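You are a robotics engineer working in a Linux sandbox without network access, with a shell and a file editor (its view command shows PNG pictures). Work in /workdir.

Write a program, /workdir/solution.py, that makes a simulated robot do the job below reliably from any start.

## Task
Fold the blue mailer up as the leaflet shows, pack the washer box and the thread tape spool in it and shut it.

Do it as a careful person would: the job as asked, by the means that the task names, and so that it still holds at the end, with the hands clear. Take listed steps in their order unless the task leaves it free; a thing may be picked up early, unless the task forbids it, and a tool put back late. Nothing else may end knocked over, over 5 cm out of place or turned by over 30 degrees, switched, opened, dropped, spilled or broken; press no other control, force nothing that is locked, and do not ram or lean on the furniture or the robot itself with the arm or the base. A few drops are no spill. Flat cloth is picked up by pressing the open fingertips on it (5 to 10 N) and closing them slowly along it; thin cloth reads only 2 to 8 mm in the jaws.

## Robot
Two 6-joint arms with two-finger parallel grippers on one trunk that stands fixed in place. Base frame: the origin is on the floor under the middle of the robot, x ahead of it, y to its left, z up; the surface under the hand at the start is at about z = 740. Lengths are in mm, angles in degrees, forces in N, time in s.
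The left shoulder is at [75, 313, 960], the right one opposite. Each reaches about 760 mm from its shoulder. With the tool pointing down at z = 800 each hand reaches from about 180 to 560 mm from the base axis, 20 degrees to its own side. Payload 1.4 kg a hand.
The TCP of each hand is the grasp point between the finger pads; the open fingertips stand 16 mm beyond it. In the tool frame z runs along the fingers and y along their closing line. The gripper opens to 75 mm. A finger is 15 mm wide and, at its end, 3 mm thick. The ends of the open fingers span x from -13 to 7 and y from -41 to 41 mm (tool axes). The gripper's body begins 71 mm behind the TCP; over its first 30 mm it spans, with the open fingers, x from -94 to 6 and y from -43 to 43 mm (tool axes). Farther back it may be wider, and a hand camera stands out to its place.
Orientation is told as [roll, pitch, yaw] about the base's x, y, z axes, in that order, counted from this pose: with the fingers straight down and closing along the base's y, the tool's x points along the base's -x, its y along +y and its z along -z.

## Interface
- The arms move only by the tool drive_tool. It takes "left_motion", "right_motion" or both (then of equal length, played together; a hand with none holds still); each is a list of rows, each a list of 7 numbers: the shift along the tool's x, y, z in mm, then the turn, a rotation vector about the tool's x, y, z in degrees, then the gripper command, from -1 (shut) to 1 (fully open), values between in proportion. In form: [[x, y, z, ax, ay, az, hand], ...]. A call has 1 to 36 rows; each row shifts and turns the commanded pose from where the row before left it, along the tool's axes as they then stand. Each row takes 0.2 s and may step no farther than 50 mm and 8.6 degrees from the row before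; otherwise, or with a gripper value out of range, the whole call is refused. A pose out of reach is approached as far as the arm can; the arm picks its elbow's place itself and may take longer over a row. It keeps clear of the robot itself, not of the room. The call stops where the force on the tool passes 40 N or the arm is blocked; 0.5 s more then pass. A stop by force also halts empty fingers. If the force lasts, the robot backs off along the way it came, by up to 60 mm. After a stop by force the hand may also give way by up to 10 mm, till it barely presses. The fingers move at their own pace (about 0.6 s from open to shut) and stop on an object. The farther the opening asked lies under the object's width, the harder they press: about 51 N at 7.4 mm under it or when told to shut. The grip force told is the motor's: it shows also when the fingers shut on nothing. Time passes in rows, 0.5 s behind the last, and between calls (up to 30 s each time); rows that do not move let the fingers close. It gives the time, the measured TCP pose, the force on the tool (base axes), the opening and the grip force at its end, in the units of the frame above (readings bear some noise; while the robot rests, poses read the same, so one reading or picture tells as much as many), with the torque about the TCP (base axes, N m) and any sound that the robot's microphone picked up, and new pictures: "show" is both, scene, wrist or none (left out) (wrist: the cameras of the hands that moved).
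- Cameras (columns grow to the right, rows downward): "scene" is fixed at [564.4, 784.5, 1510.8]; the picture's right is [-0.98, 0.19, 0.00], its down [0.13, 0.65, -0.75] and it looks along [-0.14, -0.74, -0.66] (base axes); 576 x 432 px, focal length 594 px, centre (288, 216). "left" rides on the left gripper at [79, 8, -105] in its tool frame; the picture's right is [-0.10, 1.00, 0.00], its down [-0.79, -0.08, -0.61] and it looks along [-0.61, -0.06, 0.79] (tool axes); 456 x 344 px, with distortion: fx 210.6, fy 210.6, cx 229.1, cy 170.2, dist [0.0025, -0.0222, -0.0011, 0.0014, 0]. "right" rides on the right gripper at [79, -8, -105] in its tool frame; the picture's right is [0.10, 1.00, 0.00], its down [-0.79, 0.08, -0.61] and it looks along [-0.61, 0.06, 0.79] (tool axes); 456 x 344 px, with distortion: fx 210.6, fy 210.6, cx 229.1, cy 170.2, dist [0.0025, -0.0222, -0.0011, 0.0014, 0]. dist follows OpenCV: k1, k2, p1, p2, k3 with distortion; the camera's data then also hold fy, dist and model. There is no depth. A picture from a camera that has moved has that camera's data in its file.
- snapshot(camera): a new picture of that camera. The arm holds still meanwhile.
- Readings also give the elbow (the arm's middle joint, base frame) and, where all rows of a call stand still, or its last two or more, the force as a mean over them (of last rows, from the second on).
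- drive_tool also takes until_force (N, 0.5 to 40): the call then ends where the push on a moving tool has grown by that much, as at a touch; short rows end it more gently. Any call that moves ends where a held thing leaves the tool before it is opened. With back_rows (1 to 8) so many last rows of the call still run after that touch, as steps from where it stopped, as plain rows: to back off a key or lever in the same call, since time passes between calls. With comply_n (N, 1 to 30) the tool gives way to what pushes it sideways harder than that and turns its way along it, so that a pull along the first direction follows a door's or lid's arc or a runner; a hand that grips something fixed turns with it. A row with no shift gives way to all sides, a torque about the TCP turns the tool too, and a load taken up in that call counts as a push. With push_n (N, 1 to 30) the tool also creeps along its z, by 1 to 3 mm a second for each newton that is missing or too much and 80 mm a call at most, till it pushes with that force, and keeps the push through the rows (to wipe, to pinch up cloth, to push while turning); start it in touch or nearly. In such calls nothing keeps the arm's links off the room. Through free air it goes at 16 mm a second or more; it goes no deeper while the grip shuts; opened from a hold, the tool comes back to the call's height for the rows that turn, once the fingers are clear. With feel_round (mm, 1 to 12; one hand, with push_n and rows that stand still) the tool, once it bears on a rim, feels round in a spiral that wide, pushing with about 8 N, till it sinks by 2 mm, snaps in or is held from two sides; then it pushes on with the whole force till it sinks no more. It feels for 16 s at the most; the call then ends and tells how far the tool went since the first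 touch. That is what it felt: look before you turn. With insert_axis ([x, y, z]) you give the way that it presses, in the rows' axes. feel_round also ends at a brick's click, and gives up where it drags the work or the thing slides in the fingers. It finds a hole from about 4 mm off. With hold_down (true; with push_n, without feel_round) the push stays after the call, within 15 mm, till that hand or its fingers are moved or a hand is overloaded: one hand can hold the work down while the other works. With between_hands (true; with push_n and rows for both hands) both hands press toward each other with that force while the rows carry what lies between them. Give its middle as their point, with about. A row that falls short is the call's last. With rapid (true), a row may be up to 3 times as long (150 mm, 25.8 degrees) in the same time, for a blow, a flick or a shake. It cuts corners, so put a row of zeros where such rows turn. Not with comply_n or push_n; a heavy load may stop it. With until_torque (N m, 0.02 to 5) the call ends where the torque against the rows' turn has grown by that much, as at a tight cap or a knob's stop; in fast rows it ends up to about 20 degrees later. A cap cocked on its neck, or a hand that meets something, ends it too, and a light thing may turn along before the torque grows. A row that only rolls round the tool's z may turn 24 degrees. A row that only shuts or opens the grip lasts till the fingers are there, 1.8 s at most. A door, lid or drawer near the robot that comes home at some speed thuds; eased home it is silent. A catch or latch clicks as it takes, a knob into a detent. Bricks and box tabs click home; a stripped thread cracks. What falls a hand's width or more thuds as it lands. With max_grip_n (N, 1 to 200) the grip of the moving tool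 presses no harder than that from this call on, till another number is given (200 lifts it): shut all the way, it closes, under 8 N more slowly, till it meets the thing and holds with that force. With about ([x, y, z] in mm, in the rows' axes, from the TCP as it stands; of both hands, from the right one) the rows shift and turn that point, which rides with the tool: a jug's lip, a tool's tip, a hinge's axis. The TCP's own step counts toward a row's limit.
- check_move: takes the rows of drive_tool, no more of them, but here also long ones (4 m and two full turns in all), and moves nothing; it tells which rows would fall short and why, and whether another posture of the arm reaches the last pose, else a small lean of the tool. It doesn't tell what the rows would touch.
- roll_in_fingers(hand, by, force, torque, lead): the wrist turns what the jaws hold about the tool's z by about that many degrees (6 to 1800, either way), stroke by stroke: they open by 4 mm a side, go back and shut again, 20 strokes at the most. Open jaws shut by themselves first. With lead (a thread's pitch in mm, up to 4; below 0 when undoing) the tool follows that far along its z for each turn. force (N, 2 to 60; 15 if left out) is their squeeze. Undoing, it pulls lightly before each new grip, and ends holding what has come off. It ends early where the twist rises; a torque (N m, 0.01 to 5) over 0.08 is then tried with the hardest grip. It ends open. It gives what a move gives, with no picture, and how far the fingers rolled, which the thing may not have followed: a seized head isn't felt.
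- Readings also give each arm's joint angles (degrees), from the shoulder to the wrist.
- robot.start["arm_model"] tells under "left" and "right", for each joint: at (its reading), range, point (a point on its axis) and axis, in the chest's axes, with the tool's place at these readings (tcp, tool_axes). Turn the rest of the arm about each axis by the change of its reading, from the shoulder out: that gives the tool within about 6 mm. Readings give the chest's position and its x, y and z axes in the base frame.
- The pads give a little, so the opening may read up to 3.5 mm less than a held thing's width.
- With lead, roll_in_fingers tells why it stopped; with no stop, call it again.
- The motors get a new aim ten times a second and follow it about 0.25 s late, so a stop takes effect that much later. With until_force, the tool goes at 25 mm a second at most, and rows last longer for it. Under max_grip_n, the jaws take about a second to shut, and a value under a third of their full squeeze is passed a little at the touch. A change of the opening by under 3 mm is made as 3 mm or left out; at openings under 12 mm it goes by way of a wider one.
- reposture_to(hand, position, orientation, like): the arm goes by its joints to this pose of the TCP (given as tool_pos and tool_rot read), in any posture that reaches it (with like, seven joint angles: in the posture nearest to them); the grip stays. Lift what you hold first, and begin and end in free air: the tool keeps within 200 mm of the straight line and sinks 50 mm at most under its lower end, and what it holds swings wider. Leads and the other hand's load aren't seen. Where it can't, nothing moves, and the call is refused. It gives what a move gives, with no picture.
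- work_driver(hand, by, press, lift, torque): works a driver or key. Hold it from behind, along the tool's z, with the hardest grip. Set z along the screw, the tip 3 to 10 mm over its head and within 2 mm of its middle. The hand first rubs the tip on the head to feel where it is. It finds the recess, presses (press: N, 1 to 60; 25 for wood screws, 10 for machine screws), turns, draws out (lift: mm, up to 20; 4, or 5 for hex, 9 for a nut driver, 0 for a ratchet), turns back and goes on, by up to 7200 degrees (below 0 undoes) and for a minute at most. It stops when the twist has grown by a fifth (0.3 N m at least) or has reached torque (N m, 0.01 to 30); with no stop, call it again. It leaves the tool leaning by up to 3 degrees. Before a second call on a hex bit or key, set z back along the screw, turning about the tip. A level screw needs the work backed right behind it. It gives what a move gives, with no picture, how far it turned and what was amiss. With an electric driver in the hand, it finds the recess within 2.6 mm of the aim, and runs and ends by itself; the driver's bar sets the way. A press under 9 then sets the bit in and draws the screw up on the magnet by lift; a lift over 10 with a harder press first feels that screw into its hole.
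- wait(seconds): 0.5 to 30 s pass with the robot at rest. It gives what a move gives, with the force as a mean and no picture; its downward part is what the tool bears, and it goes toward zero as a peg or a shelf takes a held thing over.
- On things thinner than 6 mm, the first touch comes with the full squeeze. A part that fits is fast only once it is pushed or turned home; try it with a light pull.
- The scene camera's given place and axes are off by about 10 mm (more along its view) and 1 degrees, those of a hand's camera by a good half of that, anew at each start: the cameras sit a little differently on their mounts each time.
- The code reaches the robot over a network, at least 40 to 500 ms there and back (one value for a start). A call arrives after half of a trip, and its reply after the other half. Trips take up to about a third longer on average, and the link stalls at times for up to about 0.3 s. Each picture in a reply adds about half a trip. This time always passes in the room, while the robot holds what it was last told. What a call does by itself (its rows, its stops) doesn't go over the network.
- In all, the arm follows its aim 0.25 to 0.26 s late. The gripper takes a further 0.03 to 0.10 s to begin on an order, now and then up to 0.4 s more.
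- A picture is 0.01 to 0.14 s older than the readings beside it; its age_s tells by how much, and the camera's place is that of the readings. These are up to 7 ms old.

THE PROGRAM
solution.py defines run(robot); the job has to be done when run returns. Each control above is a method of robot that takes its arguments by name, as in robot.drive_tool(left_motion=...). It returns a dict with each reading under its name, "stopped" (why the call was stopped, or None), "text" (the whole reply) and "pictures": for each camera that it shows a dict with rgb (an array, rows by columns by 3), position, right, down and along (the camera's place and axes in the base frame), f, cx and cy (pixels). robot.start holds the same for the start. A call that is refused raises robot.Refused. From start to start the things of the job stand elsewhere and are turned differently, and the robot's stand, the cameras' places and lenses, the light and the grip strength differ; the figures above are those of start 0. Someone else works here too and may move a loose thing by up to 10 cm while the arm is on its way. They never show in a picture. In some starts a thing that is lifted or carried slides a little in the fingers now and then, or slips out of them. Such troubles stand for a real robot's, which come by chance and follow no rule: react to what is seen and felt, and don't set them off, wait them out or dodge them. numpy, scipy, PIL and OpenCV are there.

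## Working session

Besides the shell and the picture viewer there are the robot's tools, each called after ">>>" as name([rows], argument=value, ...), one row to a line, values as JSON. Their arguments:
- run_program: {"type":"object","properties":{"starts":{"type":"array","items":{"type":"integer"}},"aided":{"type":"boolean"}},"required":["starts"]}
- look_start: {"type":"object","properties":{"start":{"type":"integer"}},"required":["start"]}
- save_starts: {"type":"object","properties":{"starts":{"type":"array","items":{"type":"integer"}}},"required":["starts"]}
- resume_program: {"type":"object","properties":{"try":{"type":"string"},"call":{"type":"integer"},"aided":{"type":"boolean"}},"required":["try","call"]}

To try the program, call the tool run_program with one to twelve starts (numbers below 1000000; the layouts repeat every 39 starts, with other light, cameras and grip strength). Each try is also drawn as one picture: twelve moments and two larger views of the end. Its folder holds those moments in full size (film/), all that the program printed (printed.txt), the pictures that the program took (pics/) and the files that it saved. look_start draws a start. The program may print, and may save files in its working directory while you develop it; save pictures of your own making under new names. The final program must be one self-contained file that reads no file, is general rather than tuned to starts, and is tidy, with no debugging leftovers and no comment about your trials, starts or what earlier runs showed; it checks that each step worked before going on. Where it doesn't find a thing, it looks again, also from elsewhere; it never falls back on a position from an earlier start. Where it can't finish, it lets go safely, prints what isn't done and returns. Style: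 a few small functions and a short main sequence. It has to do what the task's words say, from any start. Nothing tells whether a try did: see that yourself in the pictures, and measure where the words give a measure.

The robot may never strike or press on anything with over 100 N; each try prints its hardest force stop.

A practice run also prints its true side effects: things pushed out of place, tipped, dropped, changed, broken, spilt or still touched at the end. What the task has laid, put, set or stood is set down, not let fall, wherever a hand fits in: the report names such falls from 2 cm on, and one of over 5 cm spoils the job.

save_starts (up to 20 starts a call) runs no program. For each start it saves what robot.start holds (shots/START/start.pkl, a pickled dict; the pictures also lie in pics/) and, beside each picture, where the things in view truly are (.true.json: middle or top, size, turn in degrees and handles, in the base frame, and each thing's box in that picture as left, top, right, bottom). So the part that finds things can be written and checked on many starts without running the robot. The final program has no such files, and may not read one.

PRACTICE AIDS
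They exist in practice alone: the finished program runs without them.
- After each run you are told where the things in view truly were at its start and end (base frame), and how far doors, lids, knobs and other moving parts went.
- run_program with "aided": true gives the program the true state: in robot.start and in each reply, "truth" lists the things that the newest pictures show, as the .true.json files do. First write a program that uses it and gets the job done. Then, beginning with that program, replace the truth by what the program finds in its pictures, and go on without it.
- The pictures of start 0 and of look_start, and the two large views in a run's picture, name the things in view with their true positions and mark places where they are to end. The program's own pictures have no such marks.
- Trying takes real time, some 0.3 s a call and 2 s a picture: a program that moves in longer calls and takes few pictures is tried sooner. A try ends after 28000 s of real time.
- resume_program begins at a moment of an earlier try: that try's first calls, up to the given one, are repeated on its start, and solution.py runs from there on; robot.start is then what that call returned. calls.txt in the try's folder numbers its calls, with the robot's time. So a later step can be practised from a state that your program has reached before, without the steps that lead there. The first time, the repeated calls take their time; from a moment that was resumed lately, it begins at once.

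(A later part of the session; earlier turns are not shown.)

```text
truly, at the start (base frame, mm): blue mailer middle [378.0, -156.0, 741.0], turned -104.0 degrees; washer box middle [542.0, 63.0, 749.0], turned 133.0 degrees; blue mailer inside top [381.0, -157.0, 743.0], turned -104.0 degrees; thread tape spool middle [667.0, 50.0, 748.0], turned 38.0 degrees; blue mailer front wall middle [298.0, -136.0, 741.0], turned to 0.0 degrees (shut 90.0, open 0.0); blue mailer right outer wall middle [348.0, -270.0, 741.0], turned to -0.0 degrees (shut 90.0, open 0.0); blue mailer right front ear middle [272.0, -241.0, 741.0], turned to -0.0 degrees (shut 90.0, open 0.0); blue mailer back wall middle [458.0, -177.0, 741.0], turned to -0.0 degrees (shut 90.0, open 0.0); blue mailer right wall top middle [340.0, -302.0, 741.0], turned to 0.0 degrees (shut 90.0, open 0.0); blue mailer right back ear middle [430.0, -282.0, 741.0], turned to 0.0 degrees (shut 90.0, open 0.0); blue mailer right inner wall middle [333.0, -332.0, 741.0], turned to 0.0 degrees (shut 90.0, open 0.0); blue mailer left outer wall middle [407.0, -43.0, 741.0], turned to -0.0 degrees (shut 90.0, open 0.0); blue mailer left front ear middle [325.0, -31.0, 741.0], turned to -0.0 degrees (shut 90.0, open 0.0); blue mailer left back ear middle [484.0, -71.0, 741.0], turned to 0.0 degrees (shut 90.0, open 0.0); blue mailer left wall top middle [415.0, -11.0, 741.0], turned to 0.0 degrees (shut 90.0, open 0.0); blue mailer lid middle [537.0, -197.0, 741.0], turned to -0.0 degrees (shut 90.0, open 0.0)
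truly, at the end (base frame, mm): blue mailer right wall top middle [344.0, -176.0, 799.0], turned to 93.0 degrees (shut 90.0, open 0.0); blue mailer left wall top middle [381.0, -10.0, 799.0], turned to 92.2 degrees (shut 90.0, open 0.0); blue mailer right outer wall middle [343.0, -180.0, 771.0], turned to 89.5 degrees (shut 90.0, open 0.0); blue mailer right lid wing middle [346.0, -168.0, 776.0], turned to 90.3 degrees (shut 90.0, open 0.0); blue mailer right inner wall middle [344.0, -173.0, 771.0], turned to 86.3 degrees (shut 90.0, open 0.0); blue mailer left outer wall middle [382.0, -7.0, 771.0], turned to 89.5 degrees (shut 90.0, open 0.0); blue mailer left inner wall middle [381.0, -14.0, 771.0], turned to 87.1 degrees (shut 90.0, open 0.0); blue mailer left lid wing middle [380.0, -19.0, 776.0], turned to 92.6 degrees (shut 90.0, open 0.0); blue mailer lid middle [363.0, -93.0, 797.0], turned to 91.4 degrees (shut 90.0, open 0.0); blue mailer front wall middle [309.0, -81.0, 770.0], turned to 89.3 degrees (shut 90.0, open 0.0); blue mailer back wall middle [415.0, -105.0, 771.0], turned to 91.1 degrees (shut 90.0, open 0.0)
truly, parts that move: blue mailer front wall turns from 90 (shut) to 0 (open) degrees: 0 at the start, 0 to 138.1 on the way, 89.3 at the end; blue mailer right outer wall turns from 90 (shut) to 0 (open) degrees: -0 at the start, -0.6 to 90.5 on the way, 89.5 at the end; blue mailer right front ear turns from 90 (shut) to 0 (open) degrees: -0 at the start, -4.6 to 150.9 on the way, 89.5 at the end; blue mailer back wall turns from 90 (shut) to 0 (open) degrees: -0 at the start, -0 to 137 on the way, 91.1 at the end; blue mailer right wall top turns from 90 (shut) to 0 (open) degrees: 0 at the start, -0.1 to 99.2 on the way, 93 at the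 end; blue mailer right back ear turns from 90 (shut) to 0 (open) degrees: 0 at the start, -4.4 to 151.5 on the way, 89.5 at the end; blue mailer right inner wall turns from 90 (shut) to 0 (open) degrees: 0 at the start, 0 to 99 on the way, 86.3 at the end; blue mailer left outer wall turns from 90 (shut) to 0 (open) degrees: -0 at the start, -0 to 90.4 on the way, 89.5 at the end
The mailer is folded, packed and shut.

start 332: the program ran to its end; ended at 583 s after 213 calls; force stops 0; side effects: none; picture: runs/101_start332/film.png
truly, at the start (base frame, mm): blue mailer middle [359.0, -55.0, 741.0], turned -130.0 degrees; washer box middle [575.0, 137.0, 749.0], turned -140.0 degrees; blue mailer inside top [362.0, -57.0, 743.0], turned -130.0 degrees; thread tape spool middle [627.0, 17.0, 748.0], turned 41.0 degrees; blue mailer right outer wall middle [283.0, -144.0, 741.0], turned to -0.0 degrees (shut 90.0, open 0.0); blue mailer right wall top middle [262.0, -169.0, 741.0], turned to 0.0 degrees (shut 90.0, open 0.0); blue mailer right front ear middle [226.0, -85.0, 741.0], turned to -0.0 degrees (shut 90.0, open 0.0); blue mailer right back ear middle [351.0, -190.0, 741.0], turned to 0.0 degrees (shut 90.0, open 0.0); blue mailer right inner wall middle [242.0, -193.0, 741.0], turned to 0.0 degrees (shut 90.0, open 0.0); blue mailer front wall middle [296.0, -1.0, 741.0], turned to -0.0 degrees (shut 90.0, open 0.0); blue mailer back wall middle [422.0, -108.0, 741.0], turned to -0.0 degrees (shut 90.0, open 0.0); blue mailer right lid wing middle [421.0, -236.0, 741.0], turned to 0.0 degrees (shut 90.0, open 0.0); blue mailer lid middle [484.0, -161.0, 741.0], turned to -0.0 degrees (shut 90.0, open 0.0); blue mailer left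 outer wall middle [435.0, 35.0, 741.0], turned to -0.0 degrees (shut 90.0, open 0.0); blue mailer left front ear middle [367.0, 81.0, 741.0], turned to -0.0 degrees (shut 90.0, open 0.0); blue mailer left back ear middle [491.0, -25.0, 741.0], turned to 0.0 degrees (shut 90.0, open 0.0)
truly, at the end (base frame, mm): blue mailer left wall top middle [367.0, 56.0, 799.0], turned to 91.9 degrees (shut 90.0, open 0.0); blue mailer right wall top middle [336.0, -111.0, 799.0], turned to 92.6 degrees (shut 90.0, open 0.0); blue mailer left outer wall middle [368.0, 59.0, 771.0], turned to 89.5 degrees (shut 90.0, open 0.0); blue mailer right outer wall middle [335.0, -115.0, 771.0], turned to 89.5 degrees (shut 90.0, open 0.0); blue mailer left inner wall middle [367.0, 52.0, 771.0], turned to 87.4 degrees (shut 90.0, open 0.0); blue mailer left lid wing middle [366.0, 46.0, 776.0], turned to 94.2 degrees (shut 90.0, open 0.0); blue mailer right lid wing middle [338.0, -103.0, 776.0], turned to 91.2 degrees (shut 90.0, open 0.0); blue mailer right inner wall middle [337.0, -108.0, 771.0], turned to 86.7 degrees (shut 90.0, open 0.0); blue mailer lid middle [352.0, -28.0, 797.0], turned to 91.4 degrees (shut 90.0, open 0.0); blue mailer front wall middle [298.0, -18.0, 770.0], turned to 89.3 degrees (shut 90.0, open 0.0); blue mailer back wall middle [404.0, -38.0, 771.0], turned to 91.1 degrees (shut 90.0, open 0.0); leaflet middle [721.0, -403.0, 873.0], turned -130.0 degrees
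truly, parts that move: blue mailer right outer wall turns from 90 (shut) to 0 (open) degrees: -0 at the start, -0.1 to 90.4 on the way, 89.5 at the end; blue mailer right wall top turns from 90 (shut) to 0 (open) degrees: 0 at the start, 0 to 99.4 on the way, 92.6 at the end; blue mailer right front ear turns from 90 (shut) to 0 (open) degrees: -0 at the start, -4.1 to 156.4 on the way, 89.5 at the end; blue mailer right back ear turns from 90 (shut) to 0 (open) degrees: 0 at the start, -3.6 to 150.3 on the way, 89.5 at the end; blue mailer right inner wall turns from 90 (shut) to 0 (open) degrees: 0 at the start, -0.1 to 109 on the way, 86.7 at the end; blue mailer front wall turns from 90 (shut) to 0 (open) degrees: -0 at the start, -0 to 137.7 on the way, 89.3 at the end; blue mailer back wall turns from 90 (shut) to 0 (open) degrees: -0 at the start, -0 to 137.3 on the way, 91.1 at the end; blue mailer right lid wing turns from 90 (shut) to 0 (open) degrees: 0 at the start, -1 to 159.1 on the way, 91.2 at the end
The mailer is folded, packed and shut.

start 333: the program ran to its end; ended at 627 s after 229 calls; force stops 0; side effects: none; picture: runs/101_start333/film.png
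truly, at the start (base frame, mm): blue mailer middle [360.0, -64.0, 741.0], turned -157.0 degrees; washer box middle [484.0, 232.0, 749.0], turned 34.0 degrees; blue mailer inside top [361.0, -68.0, 743.0], turned -157.0 degrees; thread tape spool middle [549.0, 150.0, 748.0], turned 56.0 degrees; blue mailer right back ear middle [292.0, -182.0, 741.0], turned to 0.0 degrees (shut 90.0, open 0.0); blue mailer right outer wall middle [252.0, -110.0, 741.0], turned to -0.0 degrees (shut 90.0, open 0.0); blue mailer back wall middle [392.0, -141.0, 741.0], turned to -0.0 degrees (shut 90.0, open 0.0); blue mailer right wall top middle [222.0, -123.0, 741.0], turned to 0.0 degrees (shut 90.0, open 0.0); blue mailer right inner wall middle [193.0, -135.0, 741.0], turned to 0.0 degrees (shut 90.0, open 0.0); blue mailer right lid wing middle [334.0, -254.0, 741.0], turned to 0.0 degrees (shut 90.0, open 0.0); blue mailer right front ear middle [228.0, -32.0, 741.0], turned to -0.0 degrees (shut 90.0, open 0.0); blue mailer lid middle [424.0, -216.0, 741.0], turned to -0.0 degrees (shut 90.0, open 0.0); blue mailer front wall middle [327.0, 12.0, 741.0], turned to 0.0 degrees (shut 90.0, open 0.0); blue mailer left back ear middle [492.0, -97.0, 741.0], turned to 0.0 degrees (shut 90.0, open 0.0); blue mailer left outer wall middle [468.0, -18.0, 741.0], turned to -0.0 degrees (shut 90.0, open 0.0); blue mailer left lid wing middle [515.0, -178.0, 741.0], turned to 0.0 degrees (shut 90.0, open 0.0)
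truly, at the end (base frame, mm): blue mailer right wall top middle [401.0, -36.0, 799.0], turned to 92.8 degrees (shut 90.0, open 0.0); blue mailer left wall top middle [395.0, 135.0, 799.0], turned to 92.6 degrees (shut 90.0, open 0.0); blue mailer right outer wall middle [401.0, -39.0, 771.0], turned to 89.5 degrees (shut 90.0, open 0.0); blue mailer left outer wall middle [395.0, 138.0, 771.0], turned to 89.5 degrees (shut 90.0, open 0.0); blue mailer right inner wall middle [401.0, -32.0, 771.0], turned to 86.5 degrees (shut 90.0, open 0.0); blue mailer right lid wing middle [402.0, -26.0, 776.0], turned to 93.6 degrees (shut 90.0, open 0.0); blue mailer left inner wall middle [396.0, 131.0, 771.0], turned to 86.7 degrees (shut 90.0, open 0.0); blue mailer left lid wing middle [397.0, 125.0, 776.0], turned to 94.2 degrees (shut 90.0, open 0.0); blue mailer lid middle [399.0, 49.0, 797.0], turned to 91.4 degrees (shut 90.0, open 0.0); blue mailer front wall middle [344.0, 48.0, 770.0], turned to 89.3 degrees (shut 90.0, open 0.0); blue mailer back wall middle [452.0, 51.0, 771.0], turned to 91.1 degrees (shut 90.0, open 0.0); leaflet middle [644.0, -318.0, 873.0], turned -127.0 degrees
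truly, parts that move: blue mailer right back ear turns from 90 (shut) to 0 (open) degrees: 0 at the start, -4.3 to 156.6 on the way, 89.5 at the end; blue mailer right outer wall turns from 90 (shut) to 0 (open) degrees: -0 at the start, -0 to 90.4 on the way, 89.5 at the end; blue mailer back wall turns from 90 (shut) to 0 (open) degrees: -0 at the start, -0 to 137.5 on the way, 91.1 at the end; blue mailer right wall top turns from 90 (shut) to 0 (open) degrees: 0 at the start, -0.1 to 99.1 on the way, 92.8 at the end; blue mailer right inner wall turns from 90 (shut) to 0 (open) degrees: 0 at the start, 0 to 110.2 on the way, 86.5 at the end; blue mailer right lid wing turns from 90 (shut) to 0 (open) degrees: 0 at the start, -1.7 to 160.9 on the way, 93.6 at the end; blue mailer right front ear turns from 90 (shut) to 0 (open) degrees: -0 at the start, -4.4 to 151.1 on the way, 89.5 at the end; blue mailer lid turns from 90 (shut) to 0 (open) degrees: -0 at the start, -1.5 to 91.4 on the way, 91.4 at the end
The mailer is folded, packed and shut.

start 334: the program ran to its end; ended at 723 s after 233 calls; force stops 0; side effects: none; picture: runs/101_start334/film.png
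truly, at the start (base frame, mm): blue mailer middle [244.0, -131.0, 741.0], turned -135.0 degrees; washer box middle [404.0, 137.0, 749.0], turned 151.0 degrees; blue mailer inside top [247.0, -134.0, 743.0], turned -135.0 degrees; thread tape spool middle [488.0, 42.0, 748.0], turned 45.0 degrees; blue mailer left inner wall middle [373.0, -3.0, 741.0], turned to 0.0 degrees (shut 90.0, open 0.0); blue mailer left front ear middle [263.0, 3.0, 741.0], turned to -0.0 degrees (shut 90.0, open 0.0); blue mailer left wall top middle [350.0, -25.0, 741.0], turned to 0.0 degrees (shut 90.0, open 0.0); blue mailer left outer wall middle [327.0, -48.0, 741.0], turned to -0.0 degrees (shut 90.0, open 0.0); blue mailer back wall middle [303.0, -190.0, 741.0], turned to -0.0 degrees (shut 90.0, open 0.0); blue mailer left back ear middle [379.0, -112.0, 741.0], turned to 0.0 degrees (shut 90.0, open 0.0); blue mailer lid middle [361.0, -248.0, 741.0], turned to -0.0 degrees (shut 90.0, open 0.0); blue mailer right back ear middle [225.0, -266.0, 741.0], turned to 0.0 degrees (shut 90.0, open 0.0); blue mailer left lid wing middle [430.0, -179.0, 741.0], turned to 0.0 degrees (shut 90.0, open 0.0); blue mailer front wall middle [186.0, -73.0, 741.0], turned to 0.0 degrees (shut 90.0, open 0.0); blue mailer right outer wall middle [161.0, -214.0, 741.0], turned to -0.0 degrees (shut 90.0, open 0.0); blue mailer right lid wing middle [292.0, -317.0, 741.0], turned to 0.0 degrees (shut 90.0, open 0.0)
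truly, at the end (base frame, mm): blue mailer right wall top middle [402.0, -70.0, 799.0], turned to 92.9 degrees (shut 90.0, open 0.0); blue mailer left wall top middle [404.0, 101.0, 799.0], turned to 92.4 degrees (shut 90.0, open 0.0); blue mailer right outer wall middle [402.0, -73.0, 771.0], turned to 89.5 degrees (shut 90.0, open 0.0); blue mailer left outer wall middle [404.0, 104.0, 771.0], turned to 89.5 degrees (shut 90.0, open 0.0); blue mailer right inner wall middle [402.0, -66.0, 771.0], turned to 86.4 degrees (shut 90.0, open 0.0); blue mailer right lid wing middle [403.0, -60.0, 776.0], turned to 93.1 degrees (shut 90.0, open 0.0); blue mailer left inner wall middle [404.0, 97.0, 771.0], turned to 86.9 degrees (shut 90.0, open 0.0); blue mailer left lid wing middle [405.0, 91.0, 776.0], turned to 95.3 degrees (shut 90.0, open 0.0); blue mailer lid middle [403.0, 15.0, 797.0], turned to 91.4 degrees (shut 90.0, open 0.0); blue mailer front wall middle [349.0, 16.0, 770.0], turned to 89.3 degrees (shut 90.0, open 0.0); blue mailer back wall middle [456.0, 15.0, 771.0], turned to 91.1 degrees (shut 90.0, open 0.0); leaflet middle [554.0, -441.0, 873.0], turned -135.0 degrees; yellow dish towel middle [692.0, -43.0, 769.0], its own corners [[734.0, -161.0, 746.0], [697.0, -60.0, 741.0], [670.0, 46.0, 741.0], [757.0, -21.0, 741.0]], 16% lying open
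truly, parts that move: blue mailer left inner wall turns from 90 (shut) to 0 (open) degrees: 0 at the start, 0 to 109.7 on the way, 86.9 at the end; blue mailer left front ear turns from 90 (shut) to 0 (open) degrees: -0 at the start, -4 to 155.1 on the way, 89.5 at the end; blue mailer left wall top turns from 90 (shut) to 0 (open) degrees: 0 at the start, -0.2 to 94.3 on the way, 92.4 at the end; blue mailer left outer wall turns from 90 (shut) to 0 (open) degrees: -0 at the start, -0.1 to 90.5 on the way, 89.5 at the end; blue mailer back wall turns from 90 (shut) to 0 (open) degrees: -0 at the start, -0 to 137.6 on the way, 91.1 at the end; blue mailer left back ear turns from 90 (shut) to 0 (open) degrees: 0 at the start, -1.2 to 152.5 on the way, 89.5 at the end; blue mailer lid turns from 90 (shut) to 0 (open) degrees: -0 at the start, -1.2 to 91.5 on the way, 91.4 at the end; blue mailer right back ear turns from 90 (shut) to 0 (open) degrees: 0 at the start, -3.7 to 154.7 on the way, 89.5 at the end
The mailer is folded, packed and shut.

start 335: the program ran to its end; ended at 628 s after 236 calls; force stops 0; side effects: none; picture: runs/101_start335/film.png
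truly, at the start (base frame, mm): blue mailer middle [378.0, 15.0, 741.0], turned -136.0 degrees; washer box middle [581.0, 196.0, 749.0], turned -99.0 degrees; blue mailer inside top [381.0, 12.0, 743.0], turned -136.0 degrees; thread tape spool middle [658.0, 96.0, 748.0], turned 23.0 degrees; blue mailer right back ear middle [357.0, -119.0, 741.0], turned to 0.0 degrees (shut 90.0, open 0.0); blue mailer right outer wall middle [294.0, -67.0, 741.0], turned to -0.0 degrees (shut 90.0, open 0.0); blue mailer right wall top middle [270.0, -89.0, 741.0], turned to 0.0 degrees (shut 90.0, open 0.0); blue mailer right inner wall middle [248.0, -111.0, 741.0], turned to 0.0 degrees (shut 90.0, open 0.0); blue mailer right lid wing middle [423.0, -172.0, 741.0], turned to 0.0 degrees (shut 90.0, open 0.0); blue mailer back wall middle [436.0, -44.0, 741.0], turned to -0.0 degrees (shut 90.0, open 0.0); blue mailer right front ear middle [243.0, -2.0, 741.0], turned to -0.0 degrees (shut 90.0, open 0.0); blue mailer lid middle [493.0, -103.0, 741.0], turned to -0.0 degrees (shut 90.0, open 0.0); blue mailer front wall middle [320.0, 75.0, 741.0], turned to -0.0 degrees (shut 90.0, open 0.0); blue mailer tuck flap middle [547.0, -158.0, 741.0], turned to -0.0 degrees (shut 90.0, open 0.0); blue mailer left back ear middle [513.0, 32.0, 741.0], turned to 0.0 degrees (shut 90.0, open 0.0); blue mailer left lid wing middle [563.0, -35.0, 741.0], turned to 0.0 degrees (shut 90.0, open 0.0)
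truly, at the end (base frame, mm): blue mailer right wall top middle [407.0, -86.0, 799.0], turned to 93.0 degrees (shut 90.0, open 0.0); blue mailer left wall top middle [409.0, 85.0, 799.0], turned to 92.5 degrees (shut 90.0, open 0.0); blue mailer right outer wall middle [406.0, -89.0, 771.0], turned to 89.5 degrees (shut 90.0, open 0.0); blue mailer right inner wall middle [407.0, -82.0, 771.0], turned to 86.3 degrees (shut 90.0, open 0.0); blue mailer right lid wing middle [407.0, -76.0, 776.0], turned to 94.0 degrees (shut 90.0, open 0.0); blue mailer left outer wall middle [410.0, 88.0, 771.0], turned to 89.5 degrees (shut 90.0, open 0.0); blue mailer left inner wall middle [409.0, 81.0, 771.0], turned to 86.8 degrees (shut 90.0, open 0.0); blue mailer left lid wing middle [410.0, 75.0, 776.0], turned to 94.2 degrees (shut 90.0, open 0.0); blue mailer lid middle [408.0, -1.0, 797.0], turned to 91.3 degrees (shut 90.0, open 0.0); blue mailer front wall middle [354.0, 0.0, 770.0], turned to 89.2 degrees (shut 90.0, open 0.0); blue mailer back wall middle [461.0, -2.0, 771.0], turned to 91.2 degrees (shut 90.0, open 0.0); leaflet middle [674.0, -344.0, 873.0], turned -116.0 degrees
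truly, parts that move: blue mailer right back ear turns from 90 (shut) to 0 (open) degrees: 0 at the start, -3.7 to 154.6 on the way, 89.5 at the end; blue mailer right outer wall turns from 90 (shut) to 0 (open) degrees: -0 at the start, -0.1 to 90.4 on the way, 89.5 at the end; blue mailer right wall top turns from 90 (shut) to 0 (open) degrees: 0 at the start, 0 to 98.2 on the way, 93 at the end; blue mailer right inner wall turns from 90 (shut) to 0 (open) degrees: 0 at the start, 0 to 108.6 on the way, 86.3 at the end; blue mailer right lid wing turns from 90 (shut) to 0 (open) degrees: 0 at the start, -1.5 to 165.2 on the way, 94 at the end; blue mailer back wall turns from 90 (shut) to 0 (open) degrees: -0 at the start, -0 to 137.6 on the way, 91.2 at the end; blue mailer right front ear turns from 90 (shut) to 0 (open) degrees: -0 at the start, -3.7 to 150.8 on the way, 89.5 at the end; blue mailer lid turns from 90 (shut) to 0 (open) degrees: -0 at the start, -1.1 to 91.3 on the way, 91.3 at the end
The mailer is folded, packed and shut.

start 336: the program ran to its end; ended at 663 s after 203 calls; force stops 1, the hardest at 40 N; side effects: none; picture: runs/101_start336/film.png
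truly, at the start (base frame, mm): blue mailer middle [295.0, -96.0, 741.0], turned -130.0 degrees; washer box middle [470.0, 124.0, 749.0], turned 88.0 degrees; blue mailer inside top [298.0, -99.0, 743.0], turned -130.0 degrees; thread tape spool middle [530.0, -3.0, 748.0], turned 36.0 degrees; blue mailer back wall middle [358.0, -150.0, 741.0], turned to -0.0 degrees (shut 90.0, open 0.0); blue mailer lid middle [420.0, -203.0, 741.0], turned to -0.0 degrees (shut 90.0, open 0.0); blue mailer right back ear middle [286.0, -232.0, 741.0], turned to 0.0 degrees (shut 90.0, open 0.0); blue mailer left back ear middle [427.0, -67.0, 741.0], turned to 0.0 degrees (shut 90.0, open 0.0); blue mailer right lid wing middle [357.0, -278.0, 741.0], turned to 0.0 degrees (shut 90.0, open 0.0); blue mailer left lid wing middle [484.0, -129.0, 741.0], turned to 0.0 degrees (shut 90.0, open 0.0); blue mailer right outer wall middle [219.0, -186.0, 741.0], turned to -0.0 degrees (shut 90.0, open 0.0); blue mailer tuck flap middle [479.0, -253.0, 741.0], turned to -0.0 degrees (shut 90.0, open 0.0); blue mailer left outer wall middle [371.0, -7.0, 741.0], turned to -0.0 degrees (shut 90.0, open 0.0); blue mailer right wall top middle [198.0, -210.0, 741.0], turned to 0.0 degrees (shut 90.0, open 0.0); blue mailer front wall middle [232.0, -43.0, 741.0], turned to 0.0 degrees (shut 90.0, open 0.0); blue mailer left wall top middle [392.0, 18.0, 741.0], turned to 0.0 degrees (shut 90.0, open 0.0)
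truly, at the end (base frame, mm): blue mailer middle [402.0, 6.0, 741.0], turned -88.0 degrees; washer box middle [575.0, 258.0, 749.0], turned 176.0 degrees; blue mailer inside top [406.0, 6.0, 743.0], turned -88.0 degrees; thread tape spool middle [636.0, 159.0, 748.0], turned 42.0 degrees; blue mailer right inner wall middle [405.0, -132.0, 786.0], turned to 50.5 degrees (shut 90.0, open 0.0); blue mailer left lid wing middle [456.0, 105.0, 853.0], turned to 0.3 degrees (shut 90.0, open 0.0); blue mailer left wall top middle [399.0, 91.0, 799.0], turned to 92.2 degrees (shut 90.0, open 0.0); blue mailer right lid wing middle [461.0, -91.0, 853.0], turned to -1.1 degrees (shut 90.0, open 0.0); blue mailer right wall top middle [406.0, -141.0, 757.0], turned to 49.6 degrees (shut 90.0, open 0.0); blue mailer left outer wall middle [399.0, 94.0, 771.0], turned to 89.5 degrees (shut 90.0, open 0.0); blue mailer left inner wall middle [400.0, 87.0, 771.0], turned to 87.1 degrees (shut 90.0, open 0.0); blue mailer right front ear middle [373.0, -81.0, 770.0], turned to 86.7 degrees (shut 90.0, open 0.0); blue mailer right outer wall middle [405.0, -111.0, 748.0], turned to 12.1 degrees (shut 90.0, open 0.0); blue mailer right back ear middle [435.0, -78.0, 769.0], turned to 90.8 degrees (shut 90.0, open 0.0); blue mailer tuck flap middle [461.0, 7.0, 930.0], turned to -1.0 degrees (shut 90.0, open 0.0); blue mailer lid middle [458.0, 7.0, 852.0], turned to -1.1 degrees (shut 90.0, open 0.0)
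truly, parts that move: blue mailer back wall turns from 90 (shut) to 0 (open) degrees: -0 at the start, -0 to 137.7 on the way, 89.2 at the end; blue mailer lid turns from 90 (shut) to 0 (open) degrees: -0 at the start, -1.2 to 2.4 on the way, -1.1 at the end; blue mailer right back ear turns from 90 (shut) to 0 (open) degrees: 0 at the start, -4.4 to 154.5 on the way, 90.8 at the end; blue mailer left back ear turns from 90 (shut) to 0 (open) degrees: 0 at the start, -1.2 to 153.4 on the way, 89.5 at the end; blue mailer right lid wing turns from 90 (shut) to 0 (open) degrees: 0 at the start, -1.5 to 0.3 on the way, -1.1 at the end; blue mailer left lid wing turns from 90 (shut) to 0 (open) degrees: 0 at the start, 0 to 0.4 on the way, 0.3 at the end; blue mailer right outer wall turns from 90 (shut) to 0 (open) degrees: -0 at the start, -0.2 to 90.4 on the way, 12.1 at the end; blue mailer tuck flap turns from 90 (shut) to 0 (open) degrees: -0 at the start, -1.3 to 0.3 on the way, -1 at the end
Gave up locking the right side: the side has sprung open. Not done: locking the right side, packing the thread tape spool, packing the washer box, folding the right wing, folding the flap, folding the left wing, shutting the lid.

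start 337: the program ran to its end; ended at 618 s after 226 calls; force stops 0; side effects: none; picture: runs/101_start337/film.png
truly, at the start (base frame, mm): blue mailer middle [386.0, -27.0, 741.0], turned -100.0 degrees; washer box middle [524.0, 259.0, 749.0], turned 74.0 degrees; blue mailer inside top [390.0, -28.0, 743.0], turned -100.0 degrees; thread tape spool middle [589.0, 122.0, 748.0], turned 12.0 degrees; blue mailer right inner wall middle [354.0, -206.0, 741.0], turned to 0.0 degrees (shut 90.0, open 0.0); blue mailer right wall top middle [359.0, -175.0, 741.0], turned to 0.0 degrees (shut 90.0, open 0.0); blue mailer right outer wall middle [365.0, -143.0, 741.0], turned to -0.0 degrees (shut 90.0, open 0.0); blue mailer right back ear middle [447.0, -149.0, 741.0], turned to 0.0 degrees (shut 90.0, open 0.0); blue mailer right front ear middle [287.0, -119.0, 741.0], turned to -0.0 degrees (shut 90.0, open 0.0); leaflet middle [718.0, -296.0, 873.0], turned -119.0 degrees; blue mailer right lid wing middle [531.0, -154.0, 741.0], turned to 0.0 degrees (shut 90.0, open 0.0)
truly, at the end (base frame, mm): blue mailer right wall top middle [380.0, -83.0, 799.0], turned to 92.7 degrees (shut 90.0, open 0.0); blue mailer left wall top middle [392.0, 87.0, 799.0], turned to 92.5 degrees (shut 90.0, open 0.0); blue mailer right outer wall middle [380.0, -87.0, 771.0], turned to 89.5 degrees (shut 90.0, open 0.0); blue mailer right inner wall middle [380.0, -80.0, 771.0], turned to 86.6 degrees (shut 90.0, open 0.0); blue mailer right lid wing middle [382.0, -74.0, 776.0], turned to 94.4 degrees (shut 90.0, open 0.0); blue mailer left outer wall middle [393.0, 90.0, 771.0], turned to 89.5 degrees (shut 90.0, open 0.0); blue mailer left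 inner wall middle [392.0, 83.0, 771.0], turned to 86.8 degrees (shut 90.0, open 0.0); blue mailer left lid wing middle [392.0, 77.0, 776.0], turned to 93.3 degrees (shut 90.0, open 0.0); blue mailer lid middle [387.0, 2.0, 797.0], turned to 91.4 degrees (shut 90.0, open 0.0); blue mailer front wall middle [332.0, 5.0, 770.0], turned to 89.2 degrees (shut 90.0, open 0.0); blue mailer back wall middle [439.0, -2.0, 771.0], turned to 91.2 degrees (shut 90.0, open 0.0); leaflet middle [718.0, -296.0, 873.0], turned -119.0 degrees
truly, parts that move: blue mailer right inner wall turns from 90 (shut) to 0 (open) degrees: 0 at the start, 0 to 106.5 on the way, 86.6 at the end; blue mailer right wall top turns from 90 (shut) to 0 (open) degrees: 0 at the start, -0.2 to 98.2 on the way, 92.7 at the end; blue mailer right outer wall turns from 90 (shut) to 0 (open) degrees: -0 at the start, -0 to 90.4 on the way, 89.5 at the end; blue mailer right back ear turns from 90 (shut) to 0 (open) degrees: 0 at the start, -3.6 to 155.2 on the way, 89.5 at the end; blue mailer right front ear turns from 90 (shut) to 0 (open) degrees: -0 at the start, -4.4 to 152 on the way, 89.5 at the end; blue mailer right lid wing turns from 90 (shut) to 0 (open) degrees: 0 at the start, -1 to 160.6 on the way, 94.4 at the end; blue mailer left inner wall turns from 90 (shut) to 0 (open) degrees: 0 at the start, 0 to 110.1 on the way, 86.8 at the end; blue mailer left wall top turns from 90 (shut) to 0 (open) degrees: 0 at the start, -0.1 to 94.2 on the way, 92.5 at the end
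The mailer is folded, packed and shut.

start 338: the program ran to its end; ended at 674 s after 245 calls; force stops 1, the hardest at 40 N; side effects: none; picture: runs/101_start338/film.png
truly, at the start (base frame, mm): blue mailer middle [530.0, 16.0, 741.0], turned 140.0 degrees; washer box middle [545.0, 233.0, 749.0], turned 72.0 degrees; blue mailer inside top [527.0, 13.0, 743.0], turned 140.0 degrees; thread tape spool middle [647.0, 142.0, 748.0], turned 33.0 degrees; blue mailer right lid wing middle [349.0, -49.0, 741.0], turned to 0.0 degrees (shut 90.0, open 0.0); blue mailer tuck flap middle [375.0, -171.0, 741.0], turned to -0.0 degrees (shut 90.0, open 0.0); blue mailer lid middle [425.0, -111.0, 741.0], turned to -0.0 degrees (shut 90.0, open 0.0); blue mailer right back ear middle [394.0, 22.0, 741.0], turned to 0.0 degrees (shut 90.0, open 0.0); blue mailer back wall middle [477.0, -48.0, 741.0], turned to -0.0 degrees (shut 90.0, open 0.0); blue mailer left lid wing middle [500.0, -174.0, 741.0], turned to 0.0 degrees (shut 90.0, open 0.0); blue mailer right wall top middle [414.0, 111.0, 741.0], turned to 0.0 degrees (shut 90.0, open 0.0); blue mailer right outer wall middle [439.0, 91.0, 741.0], turned to -0.0 degrees (shut 90.0, open 0.0); blue mailer right inner wall middle [390.0, 132.0, 741.0], turned to 0.0 degrees (shut 90.0, open 0.0); blue mailer left back ear middle [561.0, -117.0, 741.0], turned to 0.0 degrees (shut 90.0, open 0.0); blue mailer right front ear middle [498.0, 148.0, 741.0], turned to -0.0 degrees (shut 90.0, open 0.0)
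truly, at the end (base frame, mm): blue mailer right wall top middle [412.0, -99.0, 799.0], turned to 92.8 degrees (shut 90.0, open 0.0); blue mailer left wall top middle [416.0, 72.0, 799.0], turned to 92.9 degrees (shut 90.0, open 0.0); blue mailer right outer wall middle [412.0, -102.0, 771.0], turned to 89.5 degrees (shut 90.0, open 0.0); blue mailer left outer wall middle [416.0, 75.0, 771.0], turned to 89.5 degrees (shut 90.0, open 0.0); blue mailer right inner wall middle [412.0, -95.0, 771.0], turned to 86.5 degrees (shut 90.0, open 0.0); blue mailer right lid wing middle [413.0, -89.0, 776.0], turned to 93.7 degrees (shut 90.0, open 0.0); blue mailer left inner wall middle [416.0, 68.0, 771.0], turned to 86.4 degrees (shut 90.0, open 0.0); blue mailer left lid wing middle [417.0, 62.0, 776.0], turned to 94.7 degrees (shut 90.0, open 0.0); blue mailer lid middle [415.0, -14.0, 797.0], turned to 91.4 degrees (shut 90.0, open 0.0); blue mailer front wall middle [360.0, -12.0, 770.0], turned to 89.3 degrees (shut 90.0, open 0.0); blue mailer back wall middle [467.0, -15.0, 771.0], turned to 91.1 degrees (shut 90.0, open 0.0); leaflet middle [743.0, -311.0, 873.0], turned -136.0 degrees
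truly, parts that move: blue mailer right lid wing turns from 90 (shut) to 0 (open) degrees: 0 at the start, -1.7 to 161.8 on the way, 93.7 at the end; blue mailer tuck flap turns from 90 (shut) to 0 (open) degrees: -0 at the start, -1.2 to 120.4 on the way, 88.1 at the end; blue mailer lid turns from 90 (shut) to 0 (open) degrees: -0 at the start, -1.1 to 91.4 on the way, 91.4 at the end; blue mailer right back ear turns from 90 (shut) to 0 (open) degrees: 0 at the start, -3.6 to 153.5 on the way, 89.5 at the end; blue mailer back wall turns from 90 (shut) to 0 (open) degrees: -0 at the start, -0 to 137.4 on the way, 91.1 at the end; blue mailer left lid wing turns from 90 (shut) to 0 (open) degrees: 0 at the start, 0 to 160.7 on the way, 94.7 at the end; blue mailer right wall top turns from 90 (shut) to 0 (open) degrees: 0 at the start, -0.3 to 98.3 on the way, 92.8 at the end; blue mailer right outer wall turns from 90 (shut) to 0 (open) degrees: -0 at the start, -0.1 to 90.4 on the way, 89.5 at the end
The mailer is folded, packed and shut.

start 339: the program ran to its end; ended at 633 s after 230 calls; force stops 0; side effects: none; picture: runs/101_start339/film.png
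truly, at the start (base frame, mm): blue mailer middle [294.0, -46.0, 741.0], turned -122.0 degrees; washer box middle [424.0, 176.0, 749.0], turned 146.0 degrees; blue mailer inside top [298.0, -48.0, 743.0], turned -122.0 degrees; thread tape spool middle [514.0, 58.0, 748.0], turned 58.0 degrees; blue mailer left front ear middle [283.0, 90.0, 741.0], turned to -0.0 degrees (shut 90.0, open 0.0); blue mailer left wall top middle [374.0, 81.0, 741.0], turned to 0.0 degrees (shut 90.0, open 0.0); blue mailer left outer wall middle [357.0, 54.0, 741.0], turned to -0.0 degrees (shut 90.0, open 0.0); blue mailer left inner wall middle [391.0, 108.0, 741.0], turned to 0.0 degrees (shut 90.0, open 0.0); blue mailer right back ear middle [306.0, -181.0, 741.0], turned to 0.0 degrees (shut 90.0, open 0.0); blue mailer back wall middle [365.0, -90.0, 741.0], turned to -0.0 degrees (shut 90.0, open 0.0); blue mailer right outer wall middle [232.0, -145.0, 741.0], turned to -0.0 degrees (shut 90.0, open 0.0); blue mailer right wall top middle [215.0, -173.0, 741.0], turned to 0.0 degrees (shut 90.0, open 0.0); blue mailer right lid wing middle [382.0, -217.0, 741.0], turned to 0.0 degrees (shut 90.0, open 0.0); blue mailer front wall middle [224.0, -2.0, 741.0], turned to 0.0 degrees (shut 90.0, open 0.0); blue mailer lid middle [434.0, -133.0, 741.0], turned to -0.0 degrees (shut 90.0, open 0.0); blue mailer right inner wall middle [198.0, -200.0, 741.0], turned to 0.0 degrees (shut 90.0, open 0.0)
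truly, at the end (base frame, mm): blue mailer right wall top middle [384.0, -81.0, 799.0], turned to 93.0 degrees (shut 90.0, open 0.0); blue mailer left wall top middle [385.0, 90.0, 799.0], turned to 92.6 degrees (shut 90.0, open 0.0); blue mailer right outer wall middle [384.0, -84.0, 771.0], turned to 89.5 degrees (shut 90.0, open 0.0); blue mailer left outer wall middle [385.0, 93.0, 771.0], turned to 89.5 degrees (shut 90.0, open 0.0); blue mailer right inner wall middle [384.0, -77.0, 771.0], turned to 86.3 degrees (shut 90.0, open 0.0); blue mailer right lid wing middle [385.0, -70.0, 776.0], turned to 96.5 degrees (shut 90.0, open 0.0); blue mailer left inner wall middle [385.0, 86.0, 771.0], turned to 86.7 degrees (shut 90.0, open 0.0); blue mailer left lid wing middle [385.0, 80.0, 776.0], turned to 94.8 degrees (shut 90.0, open 0.0); blue mailer lid middle [385.0, 5.0, 797.0], turned to 91.3 degrees (shut 90.0, open 0.0); blue mailer front wall middle [330.0, 5.0, 770.0], turned to 89.2 degrees (shut 90.0, open 0.0); blue mailer back wall middle [438.0, 4.0, 771.0], turned to 91.2 degrees (shut 90.0, open 0.0); leaflet middle [579.0, -471.0, 873.0], turned -125.0 degrees; yellow dish towel middle [694.0, -41.0, 768.0], its own corners [[734.0, -161.0, 746.0], [697.0, -60.0, 741.0], [667.0, 62.0, 741.0], [757.0, -21.0, 741.0]], 17% lying open
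truly, parts that move: blue mailer left front ear turns from 90 (shut) to 0 (open) degrees: -0 at the start, -5.3 to 146.8 on the way, 89.5 at the end; blue mailer left wall top turns from 90 (shut) to 0 (open) degrees: 0 at the start, -0.2 to 94.2 on the way, 92.6 at the end; blue mailer left outer wall turns from 90 (shut) to 0 (open) degrees: -0 at the start, -1.5 to 90.4 on the way, 89.5 at the end; blue mailer left inner wall turns from 90 (shut) to 0 (open) degrees: 0 at the start, 0 to 110.4 on the way, 86.7 at the end; blue mailer right back ear turns from 90 (shut) to 0 (open) degrees: 0 at the start, -4.4 to 154.1 on the way, 89.5 at the end; blue mailer back wall turns from 90 (shut) to 0 (open) degrees: -0 at the start, -0 to 137.5 on the way, 91.2 at the end; blue mailer right outer wall turns from 90 (shut) to 0 (open) degrees: -0 at the start, -0.1 to 90.4 on the way, 89.5 at the end; blue mailer right wall top turns from 90 (shut) to 0 (open) degrees: 0 at the start, -0.2 to 99.3 on the way, 93 at the end
The mailer is folded, packed and shut.
```

```bash
cd /workdir; ls runs/101_start336 | head -20; cut -c1-200 runs/101_start336/calls.txt | sed -n 125,203p; ls runs/101_start336/pics | tail -32 | tr '\n' ' '; cat src/t61.py
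```

```text
calls.txt
film
film.png
pics
printed.txt
solution.py
125 427.1 s drive_tool
126 427.7 s snapshot
127 428.6 s snapshot
128 435.9 s drive_tool
129 436.6 s snapshot
130 439.2 s drive_tool
131 439.9 s snapshot
132 443.3 s drive_tool
133 445.0 s drive_tool
134 447.9 s drive_tool
135 451.3 s drive_tool
136 453.4 s drive_tool
137 458.3 s wait
138 459.7 s drive_tool
139 462.8 s drive_tool
140 467.6 s drive_tool
141 469.9 s drive_tool
142 474.7 s drive_tool
143 476.8 s drive_tool
144 483.5 s drive_tool
145 485.9 s wait
146 492.3 s drive_tool
147 497.6 s drive_tool
148 500.1 s drive_tool
149 500.7 s snapshot
150 501.6 s snapshot
151 506.2 s drive_tool
152 506.9 s snapshot
153 507.8 s snapshot
154 515.1 s drive_tool
155 515.7 s snapshot
156 518.2 s drive_tool
157 518.9 s snapshot
158 522.3 s drive_tool
159 524.1 s drive_tool
160 526.9 s drive_tool
161 529.8 s drive_tool
162 531.7 s drive_tool
163 536.7 s wait
164 538.8 s drive_tool
165 541.8 s drive_tool
166 546.6 s drive_tool
167 549.0 s drive_tool
168 553.2 s drive_tool
169 555.2 s drive_tool
170 561.9 s drive_tool
171 564.4 s wait
172 570.5 s drive_tool
173 576.0 s drive_tool
174 578.3 s drive_tool
175 579.0 s snapshot
176 579.9 s snapshot
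177 584.5 s drive_tool
178 585.2 s snapshot
179 586.2 s snapshot
180 593.4 s drive_tool
181 594.1 s snapshot
182 596.6 s drive_tool
183 597.3 s snapshot
184 600.9 s drive_tool
185 602.6 s drive_tool
186 605.5 s drive_tool
187 608.4 s drive_tool
188 610.3 s drive_tool
189 615.2 s wait
190 617.2 s drive_tool
191 620.4 s drive_tool
192 625.2 s drive_tool
193 627.5 s drive_tool
194 631.8 s drive_tool
195 633.9 s drive_tool
196 640.5 s drive_tool
197 642.9 s wait
198 649.0 s drive_tool
199 654.4 s drive_tool
200 656.7 s drive_tool
201 657.4 s snapshot
202 658.2 s snapshot
203 662.5 s drive_tool
165_right.json 165_right.png 167_right.json 167_right.png 187_right.json 187_right.png 188_left.json 188_left.png 191_right.json 191_right.png 192_left.json 192_left.png 194_right.json 194_right.png 196_right.json 196_right.png 216_right.json 216_right.png 217_left.json 217_left.png 219_right.json 219_right.png 220_left.json 220_left.png 222_right.json 222_right.png 224_right.json 224_right.png 244_right.json 244_right.png 245_left.json 245_left.png import sys,glob,cv2,numpy as np
ims=[]
for a in sys.argv[2:]:
    if '_' in a: d=a; continue
    f=glob.glob('/workdir/runs/%s/pics/%03d_*.png'%(d,int(a)))[0]
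    im=cv2.imread(f)[0:240,20:440]; im=np.uint8(255*(im/255)**.7)
    cv2.putText(im,d[-3:]+' '+f.split('/')[-1][:-4],(3,14),0,.45,(0,255,255),1); ims.append(im)
n=int(sys.argv[1])
while len(ims)%n: ims.append(ims[0]*0)
cv2.imwrite('/workdir/tmp/a.png',np.vstack([np.hstack(ims[i:i+n]) for i in range(0,len(ims),n)]))
```

```bash
cd /workdir; grep -n -i -E "stop|force" runs/101_start338/calls.txt runs/101_start336/calls.txt | cut -c1-260 | head; cat runs/101_start336/printed.txt | tail -5
```

```text
Gave up locking the right side: the side has sprung open. Not done: locking the right side, packing the thread tape spool, packing the washer box, folding the right wing, folding the flap, folding the left wing, shutting the lid.
```

```bash
cd /workdir; cut -c1-200 runs/101_start336/calls.txt | sed -n 84,126p | tr '\n' ';'; ls runs/101_start336/pics | grep png | tail -36 | tr '\n' ' '
```

```text
84 291.1 s wait;85 296.4 s drive_tool;86 297.1 s snapshot;87 304.5 s drive_tool;88 311.4 s wait;89 316.4 s drive_tool;90 317.1 s snapshot;91 319.6 s drive_tool;92 320.2 s snapshot;93 323.7 s drive_tool;94 325.6 s drive_tool;95 328.4 s drive_tool;96 331.4 s drive_tool;97 337.0 s drive_tool;98 343.1 s drive_tool;99 344.9 s drive_tool;100 349.8 s wait;101 351.8 s drive_tool;102 354.6 s drive_tool;103 359.0 s drive_tool;104 361.1 s drive_tool;105 367.6 s drive_tool;106 369.9 s wait;107 376.1 s drive_tool;108 382.1 s drive_tool;109 382.8 s snapshot;110 383.7 s snapshot;111 391.2 s drive_tool;112 391.9 s snapshot;113 394.5 s drive_tool;114 395.2 s snapshot;115 398.8 s drive_tool;116 400.5 s drive_tool;117 403.4 s drive_tool;118 406.2 s drive_tool;119 408.2 s drive_tool;120 413.1 s wait;121 414.9 s drive_tool;122 418.0 s drive_tool;123 420.8 s drive_tool;124 423.4 s drive_tool;125 427.1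 s drive_tool;126 427.7 s snapshot;065_left.png 082_right.png 083_left.png 090_right.png 091_left.png 094_right.png 099_right.png 104_right.png 107_right.png 108_left.png 110_left.png 115_left.png 120_left.png 122_left.png 143_right.png 144_left.png 146_right.png 148_right.png 162_right.png 163_left.png 165_right.png 167_right.png 187_right.png 188_left.png 191_right.png 192_left.png 194_right.png 196_right.png 216_right.png 217_left.png 219_right.png 220_left.png 222_right.png 224_right.png 244_right.png 245_left.png 
```

View /workdir/runs/101_start336/film.png

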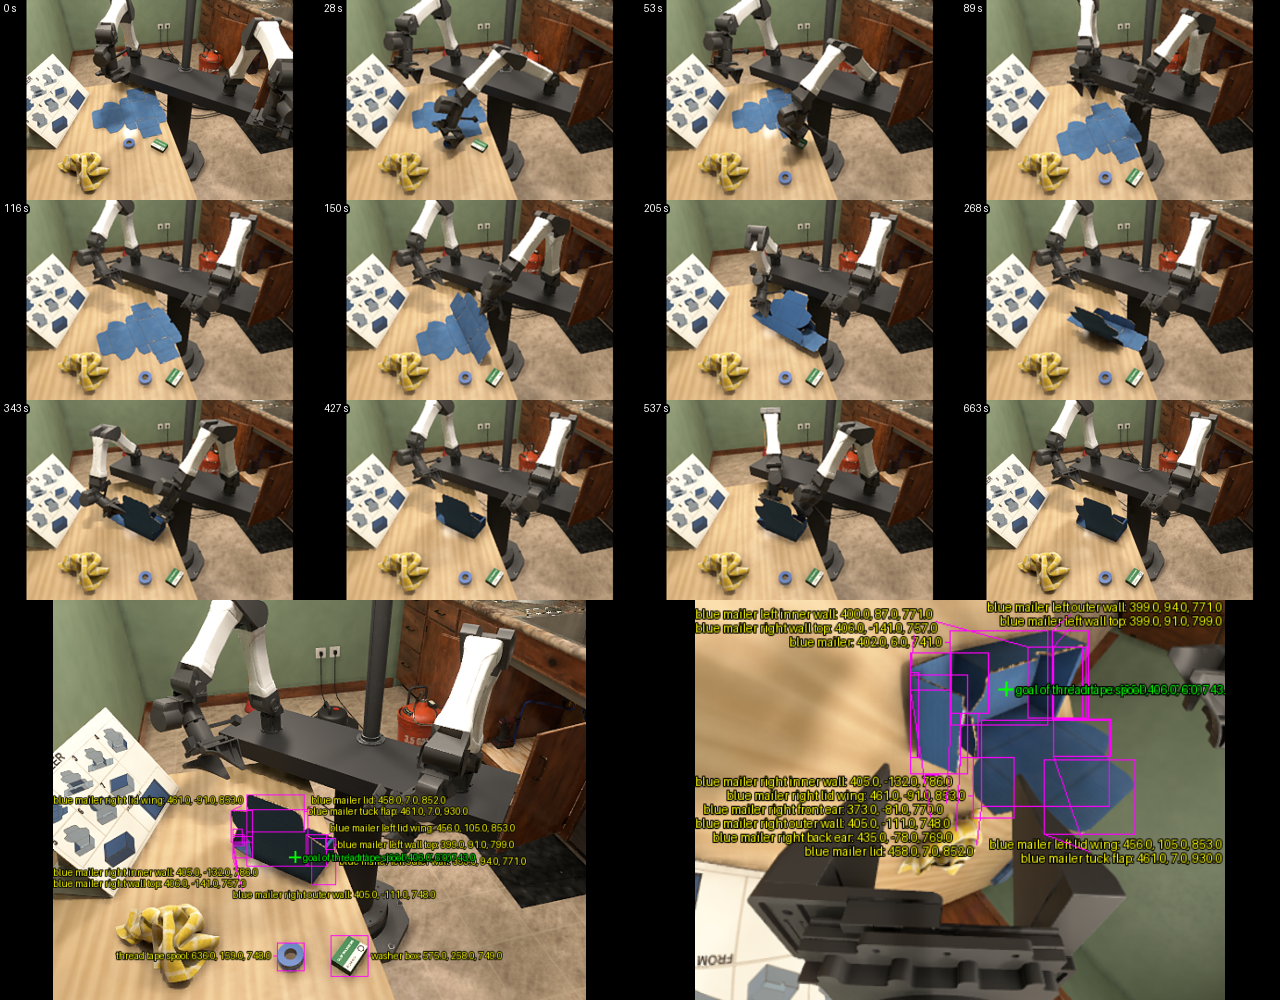

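```bash
cd /workdir; python3 src/t61.py 3 101_start336 143 146 148 162 165 167 187 191 196
```

```text
(no output)
```

View /workdir/tmp/a.png

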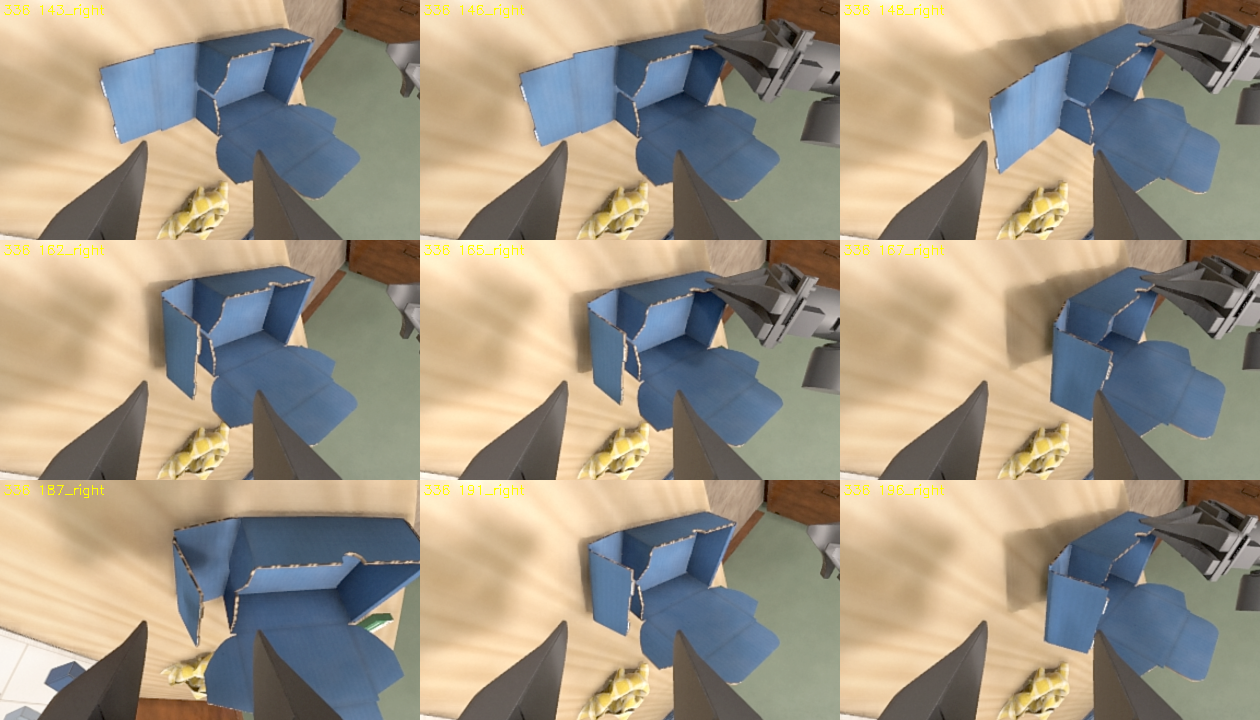

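```bash
cd /workdir; cat > solution.py <<'E'
def run(robot):
    for k in ("left_tool_pos","right_tool_pos","right_tool_rot","right_opening","left_opening","right_contact_force","text"):
        print(k, str(robot.start.get(k))[:300] if k!="text" else robot.start[k][:260])
    for c in ("right","left"): r=robot.snapshot(camera=c)
E
```

```text
(no output)
```

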